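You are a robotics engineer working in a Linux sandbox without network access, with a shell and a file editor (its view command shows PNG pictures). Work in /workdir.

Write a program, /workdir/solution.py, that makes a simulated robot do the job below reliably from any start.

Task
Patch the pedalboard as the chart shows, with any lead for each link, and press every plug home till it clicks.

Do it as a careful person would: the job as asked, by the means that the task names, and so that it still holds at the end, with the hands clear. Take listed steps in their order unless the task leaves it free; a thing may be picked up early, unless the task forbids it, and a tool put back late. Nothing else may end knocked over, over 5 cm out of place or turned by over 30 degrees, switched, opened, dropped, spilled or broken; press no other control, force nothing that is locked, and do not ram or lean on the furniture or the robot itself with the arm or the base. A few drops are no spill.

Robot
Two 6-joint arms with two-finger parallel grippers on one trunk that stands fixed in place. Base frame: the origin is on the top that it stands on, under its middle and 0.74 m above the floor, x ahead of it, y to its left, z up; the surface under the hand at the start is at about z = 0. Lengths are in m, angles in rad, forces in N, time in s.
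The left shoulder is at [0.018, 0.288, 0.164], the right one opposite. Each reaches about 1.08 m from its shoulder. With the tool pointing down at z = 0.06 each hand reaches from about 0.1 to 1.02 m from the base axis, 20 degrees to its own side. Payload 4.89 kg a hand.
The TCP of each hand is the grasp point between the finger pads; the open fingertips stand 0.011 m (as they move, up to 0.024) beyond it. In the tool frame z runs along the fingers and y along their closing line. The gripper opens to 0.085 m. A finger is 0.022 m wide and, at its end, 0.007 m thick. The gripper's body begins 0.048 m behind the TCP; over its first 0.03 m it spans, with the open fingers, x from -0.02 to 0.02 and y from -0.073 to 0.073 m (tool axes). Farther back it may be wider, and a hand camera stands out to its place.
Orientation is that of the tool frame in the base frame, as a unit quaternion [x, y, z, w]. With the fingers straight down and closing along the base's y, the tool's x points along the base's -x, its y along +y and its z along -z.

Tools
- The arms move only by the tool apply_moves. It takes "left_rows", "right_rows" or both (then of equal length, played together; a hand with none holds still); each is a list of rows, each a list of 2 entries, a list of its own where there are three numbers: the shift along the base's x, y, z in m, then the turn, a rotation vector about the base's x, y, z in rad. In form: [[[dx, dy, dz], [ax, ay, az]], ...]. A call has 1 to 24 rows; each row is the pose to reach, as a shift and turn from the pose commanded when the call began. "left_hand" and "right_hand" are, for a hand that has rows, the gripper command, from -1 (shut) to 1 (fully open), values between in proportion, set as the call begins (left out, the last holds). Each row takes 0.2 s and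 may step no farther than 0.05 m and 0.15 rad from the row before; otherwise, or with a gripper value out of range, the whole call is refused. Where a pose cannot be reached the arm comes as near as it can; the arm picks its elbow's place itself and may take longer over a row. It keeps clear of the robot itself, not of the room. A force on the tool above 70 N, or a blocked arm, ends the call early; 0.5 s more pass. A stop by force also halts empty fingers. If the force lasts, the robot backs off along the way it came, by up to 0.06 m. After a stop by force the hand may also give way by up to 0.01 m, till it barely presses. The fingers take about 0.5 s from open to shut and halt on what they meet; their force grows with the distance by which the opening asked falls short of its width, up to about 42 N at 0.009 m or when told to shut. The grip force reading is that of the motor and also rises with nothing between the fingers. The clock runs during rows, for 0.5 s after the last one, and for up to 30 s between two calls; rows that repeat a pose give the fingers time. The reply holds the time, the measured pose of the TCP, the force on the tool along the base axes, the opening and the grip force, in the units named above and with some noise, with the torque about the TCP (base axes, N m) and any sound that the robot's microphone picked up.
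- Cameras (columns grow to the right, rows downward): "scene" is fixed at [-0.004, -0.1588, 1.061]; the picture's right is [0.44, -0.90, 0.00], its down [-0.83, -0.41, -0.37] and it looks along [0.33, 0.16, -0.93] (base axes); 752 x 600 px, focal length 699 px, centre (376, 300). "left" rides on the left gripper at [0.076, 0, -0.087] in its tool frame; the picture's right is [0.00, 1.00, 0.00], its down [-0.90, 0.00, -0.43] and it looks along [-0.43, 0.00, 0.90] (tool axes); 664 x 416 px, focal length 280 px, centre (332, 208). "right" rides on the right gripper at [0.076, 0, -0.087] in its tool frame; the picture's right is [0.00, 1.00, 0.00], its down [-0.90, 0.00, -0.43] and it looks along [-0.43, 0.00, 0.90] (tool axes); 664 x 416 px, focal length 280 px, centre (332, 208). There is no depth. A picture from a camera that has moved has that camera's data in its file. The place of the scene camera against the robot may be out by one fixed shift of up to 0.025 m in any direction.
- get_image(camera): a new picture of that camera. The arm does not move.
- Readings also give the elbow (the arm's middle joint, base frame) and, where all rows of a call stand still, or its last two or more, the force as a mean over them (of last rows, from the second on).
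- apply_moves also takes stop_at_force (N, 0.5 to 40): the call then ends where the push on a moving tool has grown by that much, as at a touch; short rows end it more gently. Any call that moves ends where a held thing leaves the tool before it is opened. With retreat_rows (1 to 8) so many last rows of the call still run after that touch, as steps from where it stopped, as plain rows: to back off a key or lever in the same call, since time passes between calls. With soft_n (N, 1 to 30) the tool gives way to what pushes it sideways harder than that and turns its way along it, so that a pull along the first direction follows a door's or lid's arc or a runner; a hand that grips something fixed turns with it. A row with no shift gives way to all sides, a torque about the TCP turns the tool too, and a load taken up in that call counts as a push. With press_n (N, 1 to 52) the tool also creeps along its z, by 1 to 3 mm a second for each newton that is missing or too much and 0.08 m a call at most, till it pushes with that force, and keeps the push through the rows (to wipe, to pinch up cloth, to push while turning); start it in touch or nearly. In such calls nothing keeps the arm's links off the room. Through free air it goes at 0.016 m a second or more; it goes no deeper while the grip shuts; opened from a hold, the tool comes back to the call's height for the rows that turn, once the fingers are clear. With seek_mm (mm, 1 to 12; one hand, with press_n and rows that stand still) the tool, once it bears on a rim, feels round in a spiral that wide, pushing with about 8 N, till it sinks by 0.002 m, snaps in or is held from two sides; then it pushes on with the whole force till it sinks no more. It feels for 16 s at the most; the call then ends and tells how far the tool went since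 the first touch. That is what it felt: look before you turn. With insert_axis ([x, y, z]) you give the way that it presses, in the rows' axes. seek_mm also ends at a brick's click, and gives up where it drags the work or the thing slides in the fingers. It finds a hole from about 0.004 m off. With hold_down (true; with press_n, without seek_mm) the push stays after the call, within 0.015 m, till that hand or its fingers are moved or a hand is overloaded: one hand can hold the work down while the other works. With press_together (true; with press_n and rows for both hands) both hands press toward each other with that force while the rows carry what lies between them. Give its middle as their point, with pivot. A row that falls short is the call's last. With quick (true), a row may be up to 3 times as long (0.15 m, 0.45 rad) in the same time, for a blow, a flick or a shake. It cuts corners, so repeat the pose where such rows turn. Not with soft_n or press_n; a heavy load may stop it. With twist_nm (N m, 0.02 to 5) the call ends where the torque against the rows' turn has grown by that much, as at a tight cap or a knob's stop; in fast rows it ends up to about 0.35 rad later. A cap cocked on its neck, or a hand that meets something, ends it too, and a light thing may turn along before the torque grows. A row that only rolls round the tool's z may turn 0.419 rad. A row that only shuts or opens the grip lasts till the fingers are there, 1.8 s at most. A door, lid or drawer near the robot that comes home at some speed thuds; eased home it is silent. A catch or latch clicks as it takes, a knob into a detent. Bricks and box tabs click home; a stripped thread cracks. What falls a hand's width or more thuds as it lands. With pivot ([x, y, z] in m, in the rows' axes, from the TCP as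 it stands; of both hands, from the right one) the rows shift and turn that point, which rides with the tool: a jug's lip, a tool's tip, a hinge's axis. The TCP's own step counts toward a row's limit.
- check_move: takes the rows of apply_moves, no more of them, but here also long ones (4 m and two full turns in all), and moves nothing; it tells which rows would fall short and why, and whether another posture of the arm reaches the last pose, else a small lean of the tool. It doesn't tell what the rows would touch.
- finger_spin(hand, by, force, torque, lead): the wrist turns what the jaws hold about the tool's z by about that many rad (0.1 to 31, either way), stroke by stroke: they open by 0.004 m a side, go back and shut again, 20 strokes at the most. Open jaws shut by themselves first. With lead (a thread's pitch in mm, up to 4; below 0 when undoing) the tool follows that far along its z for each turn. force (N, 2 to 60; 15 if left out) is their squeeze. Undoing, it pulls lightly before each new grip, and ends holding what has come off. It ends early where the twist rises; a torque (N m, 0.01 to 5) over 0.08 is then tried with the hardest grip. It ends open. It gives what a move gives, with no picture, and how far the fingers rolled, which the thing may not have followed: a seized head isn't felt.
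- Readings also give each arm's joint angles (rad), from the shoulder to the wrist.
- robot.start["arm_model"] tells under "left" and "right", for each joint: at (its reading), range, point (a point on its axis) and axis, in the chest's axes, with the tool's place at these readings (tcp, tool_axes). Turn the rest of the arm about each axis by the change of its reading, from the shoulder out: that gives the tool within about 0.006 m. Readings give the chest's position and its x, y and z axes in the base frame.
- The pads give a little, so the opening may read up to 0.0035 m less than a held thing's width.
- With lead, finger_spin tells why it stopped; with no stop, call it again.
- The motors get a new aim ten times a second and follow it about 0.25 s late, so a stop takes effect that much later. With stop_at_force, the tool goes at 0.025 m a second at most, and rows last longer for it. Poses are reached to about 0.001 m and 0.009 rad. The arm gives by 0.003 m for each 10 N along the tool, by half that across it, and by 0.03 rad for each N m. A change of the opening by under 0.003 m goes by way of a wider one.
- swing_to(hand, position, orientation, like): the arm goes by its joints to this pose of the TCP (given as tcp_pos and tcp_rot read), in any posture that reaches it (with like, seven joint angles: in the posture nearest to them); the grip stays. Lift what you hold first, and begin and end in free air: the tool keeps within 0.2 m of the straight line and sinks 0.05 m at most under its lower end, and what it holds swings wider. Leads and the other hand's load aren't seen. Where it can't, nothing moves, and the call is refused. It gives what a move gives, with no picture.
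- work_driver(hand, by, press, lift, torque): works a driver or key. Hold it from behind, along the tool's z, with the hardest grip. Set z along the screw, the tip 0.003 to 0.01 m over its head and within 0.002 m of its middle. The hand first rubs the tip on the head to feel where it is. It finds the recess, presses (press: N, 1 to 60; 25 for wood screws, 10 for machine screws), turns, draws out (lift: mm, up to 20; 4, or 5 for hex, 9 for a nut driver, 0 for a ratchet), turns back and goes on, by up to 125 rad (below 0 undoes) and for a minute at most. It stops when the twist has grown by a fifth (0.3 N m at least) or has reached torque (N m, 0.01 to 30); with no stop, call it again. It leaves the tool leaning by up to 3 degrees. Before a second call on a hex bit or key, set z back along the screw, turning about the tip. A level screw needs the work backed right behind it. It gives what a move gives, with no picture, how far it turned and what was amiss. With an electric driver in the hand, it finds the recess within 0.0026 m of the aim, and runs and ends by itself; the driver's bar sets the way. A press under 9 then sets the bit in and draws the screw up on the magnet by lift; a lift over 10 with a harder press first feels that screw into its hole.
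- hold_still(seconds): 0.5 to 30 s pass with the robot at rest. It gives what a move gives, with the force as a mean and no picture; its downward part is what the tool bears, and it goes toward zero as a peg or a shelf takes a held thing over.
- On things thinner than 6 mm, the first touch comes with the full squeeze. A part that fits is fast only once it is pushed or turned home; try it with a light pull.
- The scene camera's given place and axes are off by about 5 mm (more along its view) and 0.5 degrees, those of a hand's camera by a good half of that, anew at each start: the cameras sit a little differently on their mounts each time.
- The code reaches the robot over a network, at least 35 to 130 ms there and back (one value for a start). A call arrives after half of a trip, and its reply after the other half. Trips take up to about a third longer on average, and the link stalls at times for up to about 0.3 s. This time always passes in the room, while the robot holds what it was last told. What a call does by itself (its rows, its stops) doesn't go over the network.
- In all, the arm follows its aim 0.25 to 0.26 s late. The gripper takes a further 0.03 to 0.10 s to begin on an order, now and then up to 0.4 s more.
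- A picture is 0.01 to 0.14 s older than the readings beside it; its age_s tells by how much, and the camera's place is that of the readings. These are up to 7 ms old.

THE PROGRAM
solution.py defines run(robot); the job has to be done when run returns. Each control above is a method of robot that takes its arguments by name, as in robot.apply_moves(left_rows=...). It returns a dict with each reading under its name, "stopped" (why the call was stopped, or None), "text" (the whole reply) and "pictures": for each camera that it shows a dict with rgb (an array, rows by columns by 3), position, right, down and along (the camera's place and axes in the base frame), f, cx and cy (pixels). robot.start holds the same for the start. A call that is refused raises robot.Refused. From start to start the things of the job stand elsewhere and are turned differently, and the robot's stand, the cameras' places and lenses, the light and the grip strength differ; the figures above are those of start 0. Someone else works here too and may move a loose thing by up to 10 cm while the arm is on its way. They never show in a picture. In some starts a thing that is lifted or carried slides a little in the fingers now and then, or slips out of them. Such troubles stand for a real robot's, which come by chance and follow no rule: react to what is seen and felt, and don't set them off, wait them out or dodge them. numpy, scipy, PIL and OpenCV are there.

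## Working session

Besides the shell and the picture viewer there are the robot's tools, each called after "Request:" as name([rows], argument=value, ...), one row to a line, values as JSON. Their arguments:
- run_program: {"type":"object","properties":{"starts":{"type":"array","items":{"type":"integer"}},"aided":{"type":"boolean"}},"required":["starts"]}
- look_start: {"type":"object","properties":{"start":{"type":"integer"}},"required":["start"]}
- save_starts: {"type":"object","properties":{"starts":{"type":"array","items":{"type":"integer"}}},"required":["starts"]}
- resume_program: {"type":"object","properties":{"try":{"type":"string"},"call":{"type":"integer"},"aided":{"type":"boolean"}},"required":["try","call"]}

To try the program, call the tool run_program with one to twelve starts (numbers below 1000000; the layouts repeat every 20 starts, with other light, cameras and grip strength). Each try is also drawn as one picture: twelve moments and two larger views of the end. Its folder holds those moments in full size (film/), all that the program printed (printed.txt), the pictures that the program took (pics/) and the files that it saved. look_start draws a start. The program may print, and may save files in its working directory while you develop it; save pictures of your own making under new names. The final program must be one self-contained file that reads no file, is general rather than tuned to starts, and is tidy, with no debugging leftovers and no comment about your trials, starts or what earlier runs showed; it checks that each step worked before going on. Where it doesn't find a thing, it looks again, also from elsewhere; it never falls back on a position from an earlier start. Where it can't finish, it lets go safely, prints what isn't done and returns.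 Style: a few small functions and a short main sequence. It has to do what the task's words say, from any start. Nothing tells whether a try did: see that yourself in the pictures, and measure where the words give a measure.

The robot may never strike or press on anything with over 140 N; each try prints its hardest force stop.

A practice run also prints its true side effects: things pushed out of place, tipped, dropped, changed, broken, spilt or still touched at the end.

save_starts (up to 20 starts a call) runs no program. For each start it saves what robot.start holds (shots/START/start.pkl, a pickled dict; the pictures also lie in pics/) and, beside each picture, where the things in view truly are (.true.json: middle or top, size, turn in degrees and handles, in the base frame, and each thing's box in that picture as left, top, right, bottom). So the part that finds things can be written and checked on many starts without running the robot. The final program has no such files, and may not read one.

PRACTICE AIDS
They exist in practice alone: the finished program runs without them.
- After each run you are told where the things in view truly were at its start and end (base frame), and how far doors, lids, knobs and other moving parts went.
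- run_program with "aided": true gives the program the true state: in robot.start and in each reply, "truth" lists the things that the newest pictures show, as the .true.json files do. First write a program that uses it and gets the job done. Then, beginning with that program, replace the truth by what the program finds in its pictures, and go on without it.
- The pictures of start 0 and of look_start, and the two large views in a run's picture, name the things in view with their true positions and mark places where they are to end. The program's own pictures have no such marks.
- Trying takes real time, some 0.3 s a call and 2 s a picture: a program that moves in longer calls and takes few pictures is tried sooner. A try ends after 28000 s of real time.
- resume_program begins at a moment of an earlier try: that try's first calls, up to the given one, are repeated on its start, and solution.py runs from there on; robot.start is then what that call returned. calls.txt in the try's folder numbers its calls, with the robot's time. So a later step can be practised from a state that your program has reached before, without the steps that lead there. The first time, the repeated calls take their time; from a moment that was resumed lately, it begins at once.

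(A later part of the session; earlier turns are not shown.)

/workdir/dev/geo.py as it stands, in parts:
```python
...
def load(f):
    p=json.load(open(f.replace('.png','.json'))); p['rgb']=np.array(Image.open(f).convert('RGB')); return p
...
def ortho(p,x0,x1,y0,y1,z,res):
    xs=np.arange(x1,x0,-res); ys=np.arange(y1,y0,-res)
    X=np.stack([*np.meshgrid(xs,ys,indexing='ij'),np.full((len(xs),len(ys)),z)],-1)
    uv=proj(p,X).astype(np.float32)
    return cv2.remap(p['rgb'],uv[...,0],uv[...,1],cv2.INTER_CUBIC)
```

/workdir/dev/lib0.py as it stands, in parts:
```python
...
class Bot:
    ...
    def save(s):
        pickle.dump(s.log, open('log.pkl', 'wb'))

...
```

View /workdir/dev/a.png

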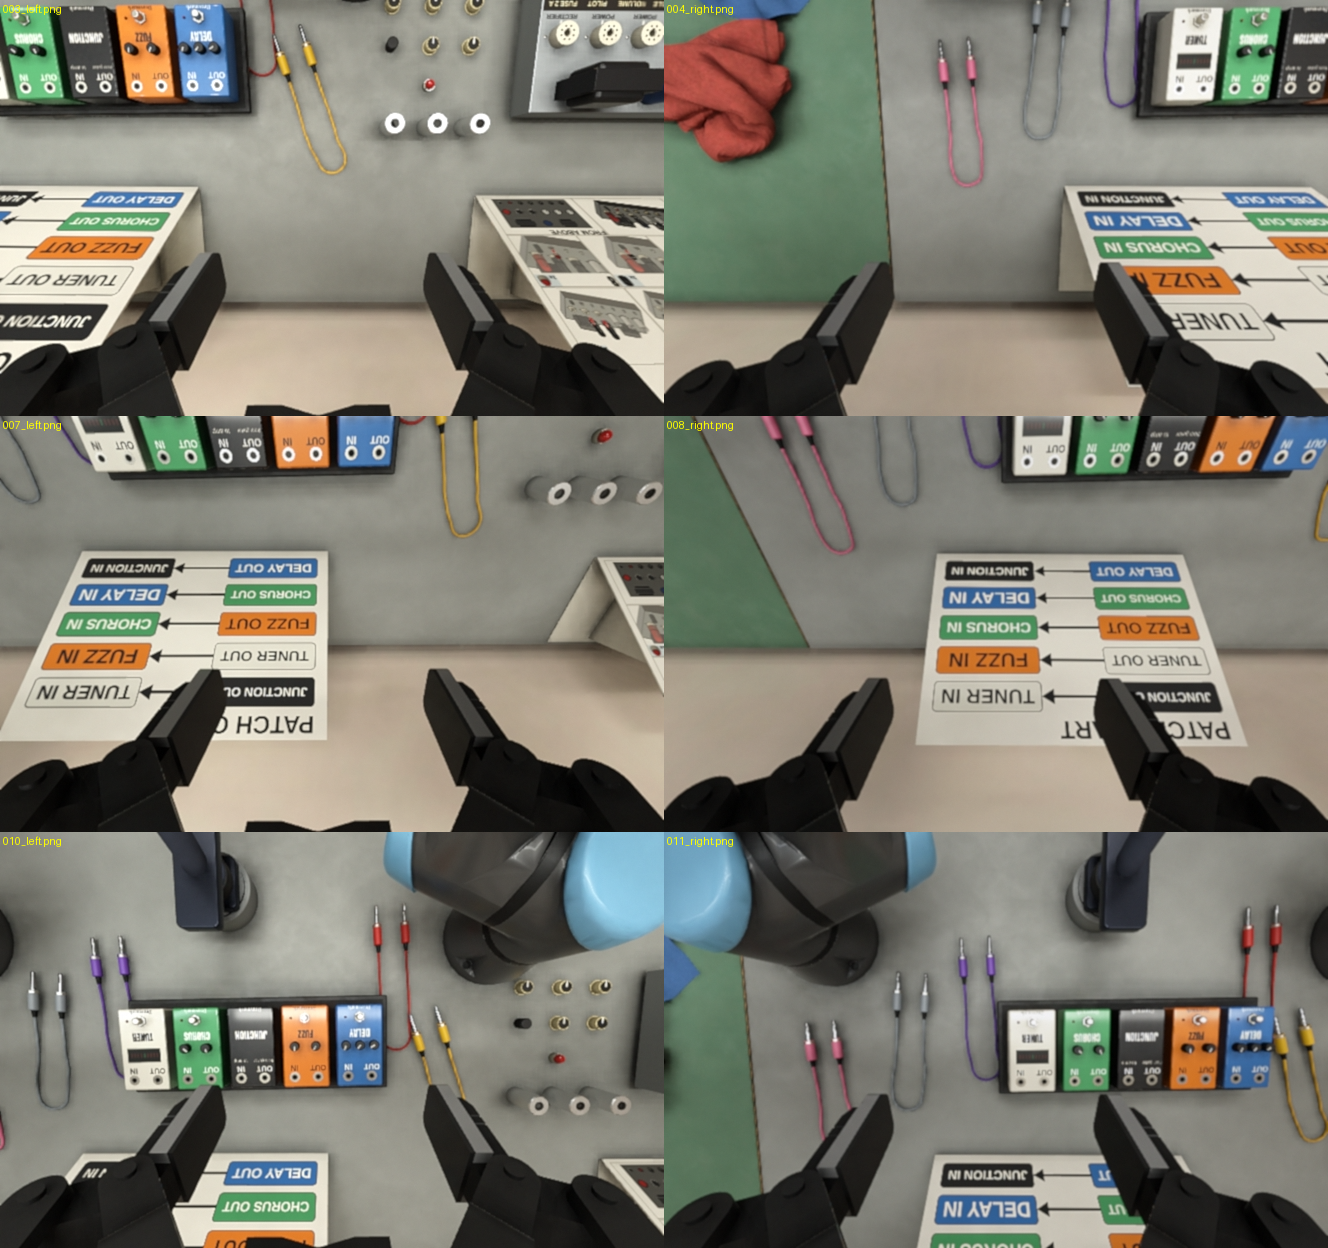

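```bash
cd /workdir; ls; ls dev runs; cat dev/lib0.py dev/geo.py dev/sheet.py dev/e1.py
```

```text
dev
pics
runs
shots
solution.py
start0
dev:
a.png
b.png
e1.py
geo.py
lib0.py
sheet.py
sheet0.png
sheet1.png
sheet2.png
sheet3.png
sheet4.png

runs:
002_start4
003_start4
004_start4
005_start4
006_start4
007_start4
008_start4
009_start4
010_start1
011_start0
011_start1
011_start2
011_start3
011_start4
011_start5
011_start6
011_start7
011_start8
011_start9
012_start10
012_start11
012_start12
012_start13
012_start14
012_start15
012_start16
012_start17
012_start18
012_start19
import pickle, time, os
import numpy as np
from scipy.spatial.transform import Rotation as Rot
np.set_printoptions(precision=4, suppress=True, linewidth=150)
DOWN = Rot.from_quat([0, 1, 0, 0])
def rv(*a): return Rot.from_rotvec(np.array(a, float))
class Bot:
    def __init__(s, robot):
        s.r = robot; s.last = robot.start; s.log = []; s.t0=time.time(); s.cmd={}
        for h in ('left','right'): s.cmd[h]=s.pose(h)
    def pose(s, h):
        return np.array(s.last[h + '_tcp_pos']), Rot.from_quat(s.last[h + '_tcp_rot'])
    def call(s, name, **k):
        t=time.time()
        r = getattr(s.r, name)(**k)
        if 'left_tcp_pos' in r: s.last = r
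        s.log.append((name, k, r))
        extra=[l for l in r['text'].split('\n') if not l.startswith(('left_','right_','chest','time','left joints','right joints'))]
        if name!='get_image': print(len(s.log), name, 'n',len(k.get('left_rows',k.get('right_rows',[]))), 't', r.get('time'), 'real %.1f'%(time.time()-t), 'stop', r.get('stopped'), list(r.get('pictures',{})), extra)
        return r
    def show(s,h):
        l=s.last
        print('   ',h,l[h+'_tcp_pos'],l[h+'_tcp_rot'],'F',l[h+'_ft_force'],'T',l[h+'_ft_torque'],'gap',l[h+'_finger_gap'],l[h+'_gripper_force'],'q',l[h+'_joint angles'])
    def go(s, step=0.04, turn=0.14, opts={}, **goals):
        cur = dict(s.cmd)
        d = {h: (np.array(g[0]) - cur[h][0], (g[1] * cur[h][1].inv()).as_rotvec()) for h, g in goals.items()}
        n = max(1, *[int(np.ceil(max(np.linalg.norm(a) / step, np.linalg.norm(b) / turn))) for a, b in d.values()])
        done = 0
        while done < n:
            m = min(24, n - done)
            k = {h + '_rows': [[(a * (i + 1) / n).tolist(), (b * (i + 1) / n).tolist()] for i in range(m)] for h, (a, b) in d.items()}
            r = s.call('apply_moves', **k, **opts); done += m
            if r['stopped']: break
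        for h in goals:
            s.show(h); s.cmd[h] = s.pose(h) if r['stopped'] else (np.array(goals[h][0],float),goals[h][1])
        return r
    def grip(s, h, gap, n=3):
        r = s.call('apply_moves', **{h + '_rows': [[[0, 0, 0], [0, 0, 0]]] * n, h + '_hand': float(np.clip(gap / 0.085 * 2 - 1, -1, 1))})
        s.show(h); return r
    def pic(s, c):
        return s.call('get_image', camera=c)
    def save(s):
        pickle.dump(s.log, open('log.pkl', 'wb'))

def frame(z,x):
    z=np.array(z,float);z/=np.linalg.norm(z);x=np.array(x,float);x=x-z*(x@z);x/=np.linalg.norm(x)
    return Rot.from_matrix(np.stack([x,np.cross(z,x),z],1))
def tool(yaw,lean=0.0):
    return rv(0,0,np.radians(yaw))*rv(0,-np.radians(lean),0)*DOWN
def plugs(r,col):
    return [t for t in r.get('truth',[]) if t['name']==col+' jack plug']
def watch(b,cam,col,n=5,dt=0.2):
    out=[]
    for i in range(n):
        r=b.pic(cam); ps=plugs(r,col); ps.sort(key=lambda t:t['centre'][2])
        if ps: out.append(ps[0]['centre']+[ps[0]['tilt'],ps[0]['yaw']])
        time.sleep(dt)
    out=np.array(out); print('   watch mean',out.mean(0),'ptp',np.ptp(out,axis=0)); return out.mean(0)[:3]
import json,numpy as np,cv2
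from PIL import Image
np.set_printoptions(precision=4, suppress=True, linewidth=150)
def load(f):
    p=json.load(open(f.replace('.png','.json'))); p['rgb']=np.array(Image.open(f).convert('RGB')); return p
def ray(p,u,v):
    d=np.array(p['along'])+np.array(p['right'])*(u-p['cx'])/p['f']+np.array(p['down'])*(v-p['cy'])/p['f']; return np.array(p['position']),d/np.linalg.norm(d)
def proj(p,X):
    d=np.array(X)-p['position']; z=d@p['along']; return np.stack([p['cx']+p['f']*(d@p['right'])/z,p['cy']+p['f']*(d@p['down'])/z],-1)
def onz(p,u,v,z):
    o,d=ray(p,u,v); return o+d*(z-o[2])/d[2]
def tri(rs):
    A=sum(np.eye(3)-np.outer(d,d) for o,d in rs); b=sum((np.eye(3)-np.outer(d,d))@o for o,d in rs); return np.linalg.solve(A,b)
def ortho(p,x0,x1,y0,y1,z,res):
    xs=np.arange(x1,x0,-res); ys=np.arange(y1,y0,-res)
    X=np.stack([*np.meshgrid(xs,ys,indexing='ij'),np.full((len(xs),len(ys)),z)],-1)
    uv=proj(p,X).astype(np.float32)
    return cv2.remap(p['rgb'],uv[...,0],uv[...,1],cv2.INTER_CUBIC)
import sys,glob
from PIL import Image, ImageDraw
def sheet(files,out,cols=2,scale=1.0,crop=None):
    ims=[Image.open(f).convert('RGB') for f in files]
    if crop: ims=[i.crop(crop) for i in ims]
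    w=int(max(i.width for i in ims)*scale);h=int(max(i.height for i in ims)*scale)
    S=Image.new('RGB',(w*cols,h*((len(ims)+cols-1)//cols)))
    for k,i in enumerate(ims):
        i=i.resize((int(i.width*scale),int(i.height*scale)),Image.LANCZOS)
        ImageDraw.Draw(i).text((3,3),files[k].split('/')[-1],fill=(255,255,0))
        S.paste(i,(w*(k%cols),h*(k//cols)))
    S.save(out)
if __name__=='__main__':
    crop=None;a=sys.argv[3:]
    if ',' in a[0]: crop=tuple(map(int,a[0].split(',')));a=a[1:]
    sheet(a,'/workdir/dev/a.png',int(sys.argv[1]),float(sys.argv[2]),crop)
def run(robot):
    b = Bot(robot)
    up={h:(np.r_[b.cmd[h][0][:2],0.42],DOWN) for h in b.cmd}
    b.go(**up)
    def both(x,y,z,yaw,lean):
        b.go(left=([x,y,z],tool(-yaw,lean)),right=([x,-y,z],tool(yaw,lean)),step=0.045)
        for h in ('left','right'):
            r=b.pic(h); log.append(r['truth'])
    log=[]
    both(0.42,0.38,0.38,0,-15)
    both(0.33,0.16,0.40,0,10)
    both(0.22,0.16,0.36,0,-20)
    pickle.dump(log,open('truth.pkl','wb'))
```

```bash
cd /workdir; ls runs/011_start0 runs/011_start0/pics shots/0 shots/0/pics; cat runs/011_start0/pics/*left.json | head -40; python -c "
import pickle
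t=pickle.load(open('runs/011_start0/truth.pkl','rb'))
import json
print(len(t))
for x in t[2]: print(x)
"
```

```text
runs/011_start0:
calls.txt
film
film.png
pics
printed.txt
solution.py
truth.pkl

runs/011_start0/pics:
000_left.json
000_left.png
000_right.json
000_right.png
000_scene.json
000_scene.png
003_left.json
003_left.png
004_right.json
004_right.png
007_left.json
007_left.png
008_right.json
008_right.png
010_left.json
010_left.png
011_right.json
011_right.png

shots/0:
pics
start.pkl

shots/0/pics:
000_left.json
000_left.png
000_left.true.json
000_right.json
000_right.png
000_right.true.json
000_scene.json
000_scene.png
000_scene.true.json
{"position": [0.4707, 0.126, 0.4257], "right": [-0.0007, 1.0, -0.0016], "down": [0.9029, 0.0013, 0.4299], "along": [0.4299, -0.0012, -0.9029], "f": 280.0, "cx": 332.0, "cy": 208.0, "age_s": 0.026}{"position": [0.3678, 0.3815, 0.482], "right": [-0.0037, 1.0, -0.0021], "down": [0.9839, 0.004, 0.1786], "along": [0.1786, -0.0014, -0.9839], "f": 280.0, "cx": 332.0, "cy": 208.0, "age_s": 0.043}{"position": [0.2403, 0.1615, 0.4713], "right": [0.0047, 1.0, 0.0008], "down": [0.8142, -0.0042, 0.5804], "along": [0.5804, -0.0021, -0.8142], "f": 280.0, "cx": 332.0, "cy": 208.0, "age_s": 0.056}{"position": [0.1772, 0.1632, 0.4671], "right": [0.0041, 1.0, -0.0029], "down": [0.9952, -0.0037, 0.0984], "along": [0.0983, -0.0032, -0.9952], "f": 280.0, "cx": 332.0, "cy": 208.0, "age_s": 0.052}6
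{'name': 'red patch lead', 'centre': [0.165, 0.269, 0.003], 'corners': [[0.08, 0.285, 0.007], [0.083, 0.241, 0.007], [0.232, 0.253, 0.002], [0.232, 0.291, 0.002]], 'top_z': 0.007}
{'name': 'red jack plug', 'centre': [0.045, 0.282, 0.007], 'size': [0.014, 0.014, 0.074], 'yaw': -86.0, 'tilt': 90, 'foot_top_z': [0.0, 0.014]}
{'name': 'red jack plug', 'centre': [0.048, 0.238, 0.007], 'size': [0.014, 0.014, 0.074], 'yaw': -86.0, 'tilt': 90, 'foot_top_z': [0.0, 0.014]}
{'name': 'yellow patch lead', 'centre': [0.323, 0.365, 0.003], 'corners': [[0.236, 0.358, 0.007], [0.251, 0.316, 0.007], [0.394, 0.376, 0.002], [0.384, 0.405, 0.002]], 'top_z': 0.007}
{'name': 'yellow jack plug', 'centre': [0.203, 0.346, 0.007], 'size': [0.014, 0.014, 0.074], 'yaw': -71.0, 'tilt': 90, 'foot_top_z': [0.0, 0.014]}
{'name': 'yellow jack plug', 'centre': [0.217, 0.305, 0.007], 'size': [0.014, 0.014, 0.074], 'yaw': -71.0, 'tilt': 90, 'foot_top_z': [0.0, 0.015]}
{'name': 'purple patch lead', 'centre': [0.213, -0.181, 0.003], 'corners': [[0.128, -0.165, 0.007], [0.13, -0.209, 0.007], [0.284, -0.189, 0.002], [0.282, -0.159, 0.002]], 'top_z': 0.007}
{'name': 'purple jack plug', 'centre': [0.093, -0.167, 0.007], 'size': [0.014, 0.014, 0.074], 'yaw': -86.0, 'tilt': 90, 'foot_top_z': [0.0, 0.014]}
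{'name': 'purple jack plug', 'centre': [0.095, -0.211, 0.007], 'size': [0.014, 0.014, 0.074], 'yaw': -86.0, 'tilt': 90, 'foot_top_z': [0.0, 0.014]}
{'name': 'grey patch lead', 'centre': [0.268, -0.302, 0.003], 'corners': [[0.183, -0.318, 0.007], [0.331, -0.326, 0.002], [0.333, -0.287, 0.002], [0.186, -0.274, 0.007]], 'top_z': 0.007}
{'name': 'grey jack plug', 'centre': [0.151, -0.272, 0.007], 'size': [0.014, 0.014, 0.074], 'yaw': -94.0, 'tilt': 90, 'foot_top_z': [0.0, 0.014]}
{'name': 'grey jack plug', 'centre': [0.148, -0.316, 0.007], 'size': [0.014, 0.014, 0.074], 'yaw': -94.0, 'tilt': 90, 'foot_top_z': [0.0, 0.014]}
{'name': 'pink patch lead', 'centre': [0.346, -0.429, 0.003], 'corners': [[0.26, -0.415, 0.007], [0.264, -0.458, 0.007], [0.412, -0.443, 0.002], [0.408, -0.404, 0.002]], 'top_z': 0.007}
{'name': 'pink jack plug', 'centre': [0.225, -0.418, 0.007], 'size': [0.014, 0.014, 0.074], 'yaw': -85.0, 'tilt': 90, 'foot_top_z': [0.0, 0.014]}
{'name': 'pink jack plug', 'centre': [0.229, -0.462, 0.007], 'size': [0.014, 0.014, 0.074], 'yaw': -85.0, 'tilt': 90, 'foot_top_z': [0.0, 0.014]}
{'name': 'patch chart', 'centre': [0.515, -0.052, 0.133], 'size': [0.42, 0.193, 0.265], 'yaw': -90.0, 'tilt': 0, 'foot_top_z': [0.0, 0.265]}
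```

```bash
cd /workdir; python dev/sheet.py 2 0.9 runs/011_start0/pics/003_left.png runs/011_start0/pics/004_right.png runs/011_start0/pics/007_left.png runs/011_start0/pics/008_right.png runs/011_start0/pics/010_left.png runs/011_start0/pics/011_right.png
```

```text
(no output)
```

View /workdir/dev/a.png

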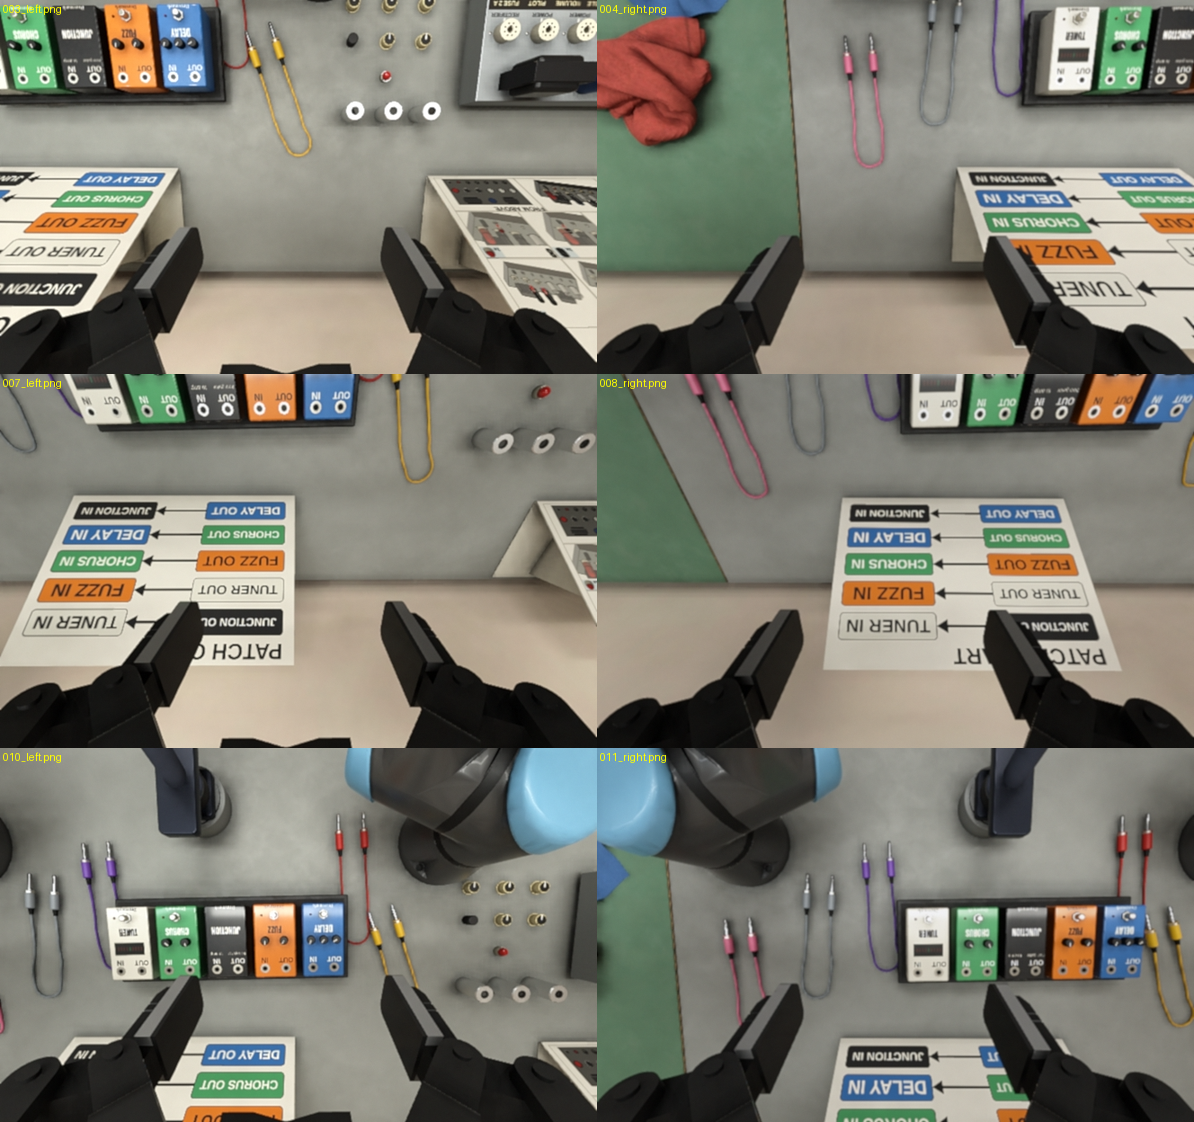

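View /workdir/shots/0/pics/000_scene.png

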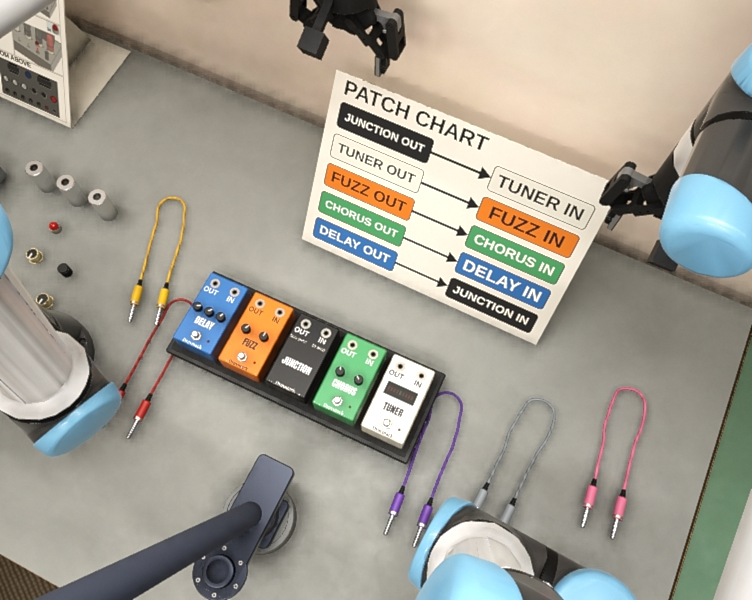

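```bash
cd /workdir; ls runs/008_start4/pics runs/007_start4/pics runs/009_start4/pics| grep png | tr '\n' ' '; cat runs/008_start4/solution.py | sed -n '/^def run/,$p'; cat runs/008_start4/calls.txt | cut -c1-100 | tail -30
```

```text
046_right.png 049_scene.png 050_right.png 051_left.png 054_left.png 055_left.png 056_left.png 057_left.png 058_left.png 061_left.png 062_left.png 063_left.png 066_left.png 067_left.png 068_left.png 069_left.png 072_left.png 075_scene.png 077_scene.png 078_left.png 079_right.png 080_right.png 082_right.png 099_right.png 100_left.png 102_left.png 118_left.png 120_left.png 125_left.png 126_right.png 128_right.png 129_scene.png 134_right.png def run(robot):
    b = Bot(robot)
    S={'left':np.array([0.3787,0.1526,0.0605]),'right':np.array([0.3921,-0.039,0.0605])}
    b.go(left=([0.3787-0.005,0.1526,0.14],tool(4-10,14)),right=([0.3921-0.011,-0.039,0.14],tool(4+10,28)),step=0.03)
    for h in ('right','left'):
        r=b.pic(h); t=min(plugs(r,'yellow'),key=lambda t:np.linalg.norm(t['centre']-S[h])); print(t['centre'],t['tilt'])
        p,R=b.cmd[h]; p=p+S[h]+[0,0,0.037+0.004]-t['centre']
        b.go(**{h:(p,R)},step=0.01)
        r=b.pic(h); t=min(plugs(r,'yellow'),key=lambda t:np.linalg.norm(t['centre']-S[h])); print(t['centre'],t['tilt'])
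        for i in range(13):
            p=p-[0,0,0.003]
            r=b.go(**{h:(p,R)},step=0.003,opts=dict(stop_at_force=30))
            t=min(plugs(r,'yellow'),key=lambda t:np.linalg.norm(t['centre']-S[h])); print('   ',t['centre'],t['tilt'])
            if r['stopped'] or r[h+'_ft_force'][2]>35: break
        b.pic(h)
    b.save()
70 64.7 s apply_moves
71 65.6 s apply_moves
72 66.6 s apply_moves
73 67.6 s apply_moves
74 68.6 s apply_moves
75 69.6 s apply_moves
76 70.5 s apply_moves
77 71.5 s apply_moves
78 72.5 s apply_moves
79 73.5 s apply_moves
80 74.5 s apply_moves
81 75.5 s apply_moves
82 75.5 s get_image
83 75.6 s get_image
84 76.4 s apply_moves
85 76.5 s get_image
86 77.5 s apply_moves
87 78.5 s apply_moves
88 79.5 s apply_moves
89 80.5 s apply_moves
90 81.4 s apply_moves
91 82.4 s apply_moves
92 83.4 s apply_moves
93 84.4 s apply_moves
94 85.4 s apply_moves
95 86.3 s apply_moves
96 87.3 s apply_moves
97 88.3 s apply_moves
98 89.3 s apply_moves
99 89.4 s get_image
```

```bash
cd /workdir; P=runs/008_start4/pics; python dev/sheet.py 2 0.9 $P/099_right.png $P/100_left.png $P/118_left.png $P/126_right.png $P/128_right.png $P/129_scene.png 2>&1 | tail -1; ls $P | grep png | tr '\n' ' '
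```

```text
FileNotFoundError: [Errno 2] No such file or directory: 'runs/008_start4/pics/126_right.png'
080_right.png 082_right.png 099_right.png 100_left.png 102_left.png 118_left.png 
```

```bash
cd /workdir; P=runs/008_start4/pics; python dev/sheet.py 2 0.9 $P/080_right.png $P/082_right.png $P/099_right.png $P/100_left.png  $P/102_left.png $P/118_left.png 2>&1 | tail -1
```

```text
(no output)
```

View /workdir/dev/a.png

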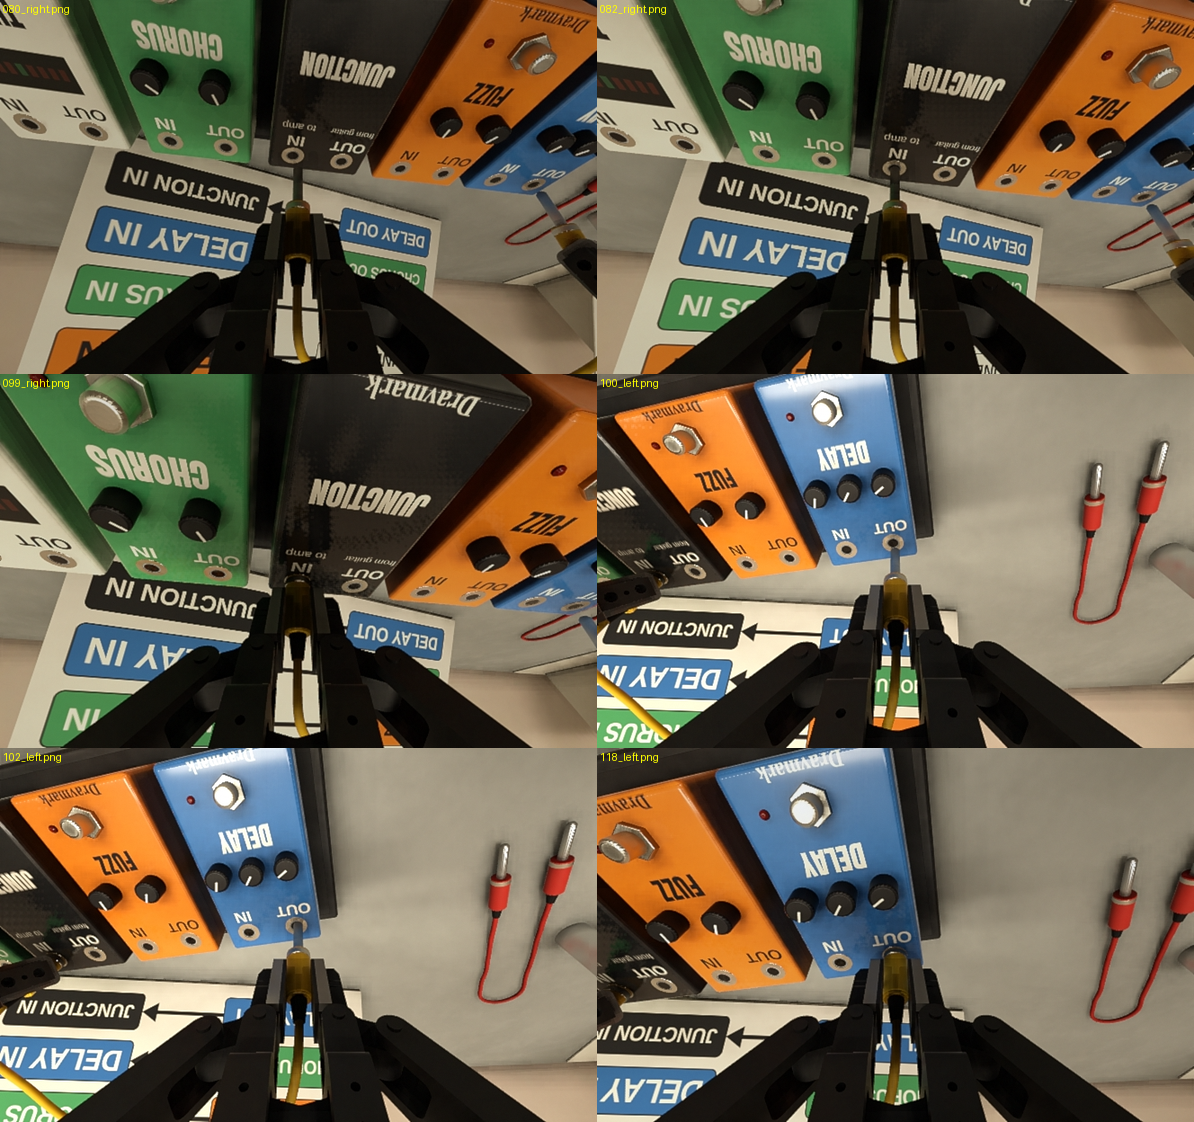

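```bash
cd /workdir; cat > dev/t1.py <<'E'
import sys; sys.path.insert(0,'dev')
from geo import *
ims=[]
for f in ['003_start4/pics/005_left','003_start4/pics/008_left','003_start4/pics/010_left','003_start4/pics/013_left','008_start4/pics/100_left','008_start4/pics/080_right']:
    p=load('runs/'+f+'.png'); print(p['position'],p['along'])
    o=ortho(p,0.365,0.415,-0.23,0.18,0.063,0.0003)
    ims.append(o)
Image.fromarray(np.vstack(ims)).save('dev/a.png')
E
python dev/t1.py
```

```text
[0.2827, 0.0969, 0.2877] [0.4301, 0.0037, -0.9028]
[0.2844, 0.0003, 0.2337] [0.43, 0.0029, -0.9028]
[0.3559, -0.0749, 0.2364] [0.0377, 0.4289, -0.9026]
[0.349, 0.1742, 0.2365] [0.0686, -0.4248, -0.9027]
[0.2802, 0.1642, 0.2054] [0.6334, -0.0739, -0.7703]
[0.2758, -0.0661, 0.1816] [0.7772, 0.1967, -0.5977]
```

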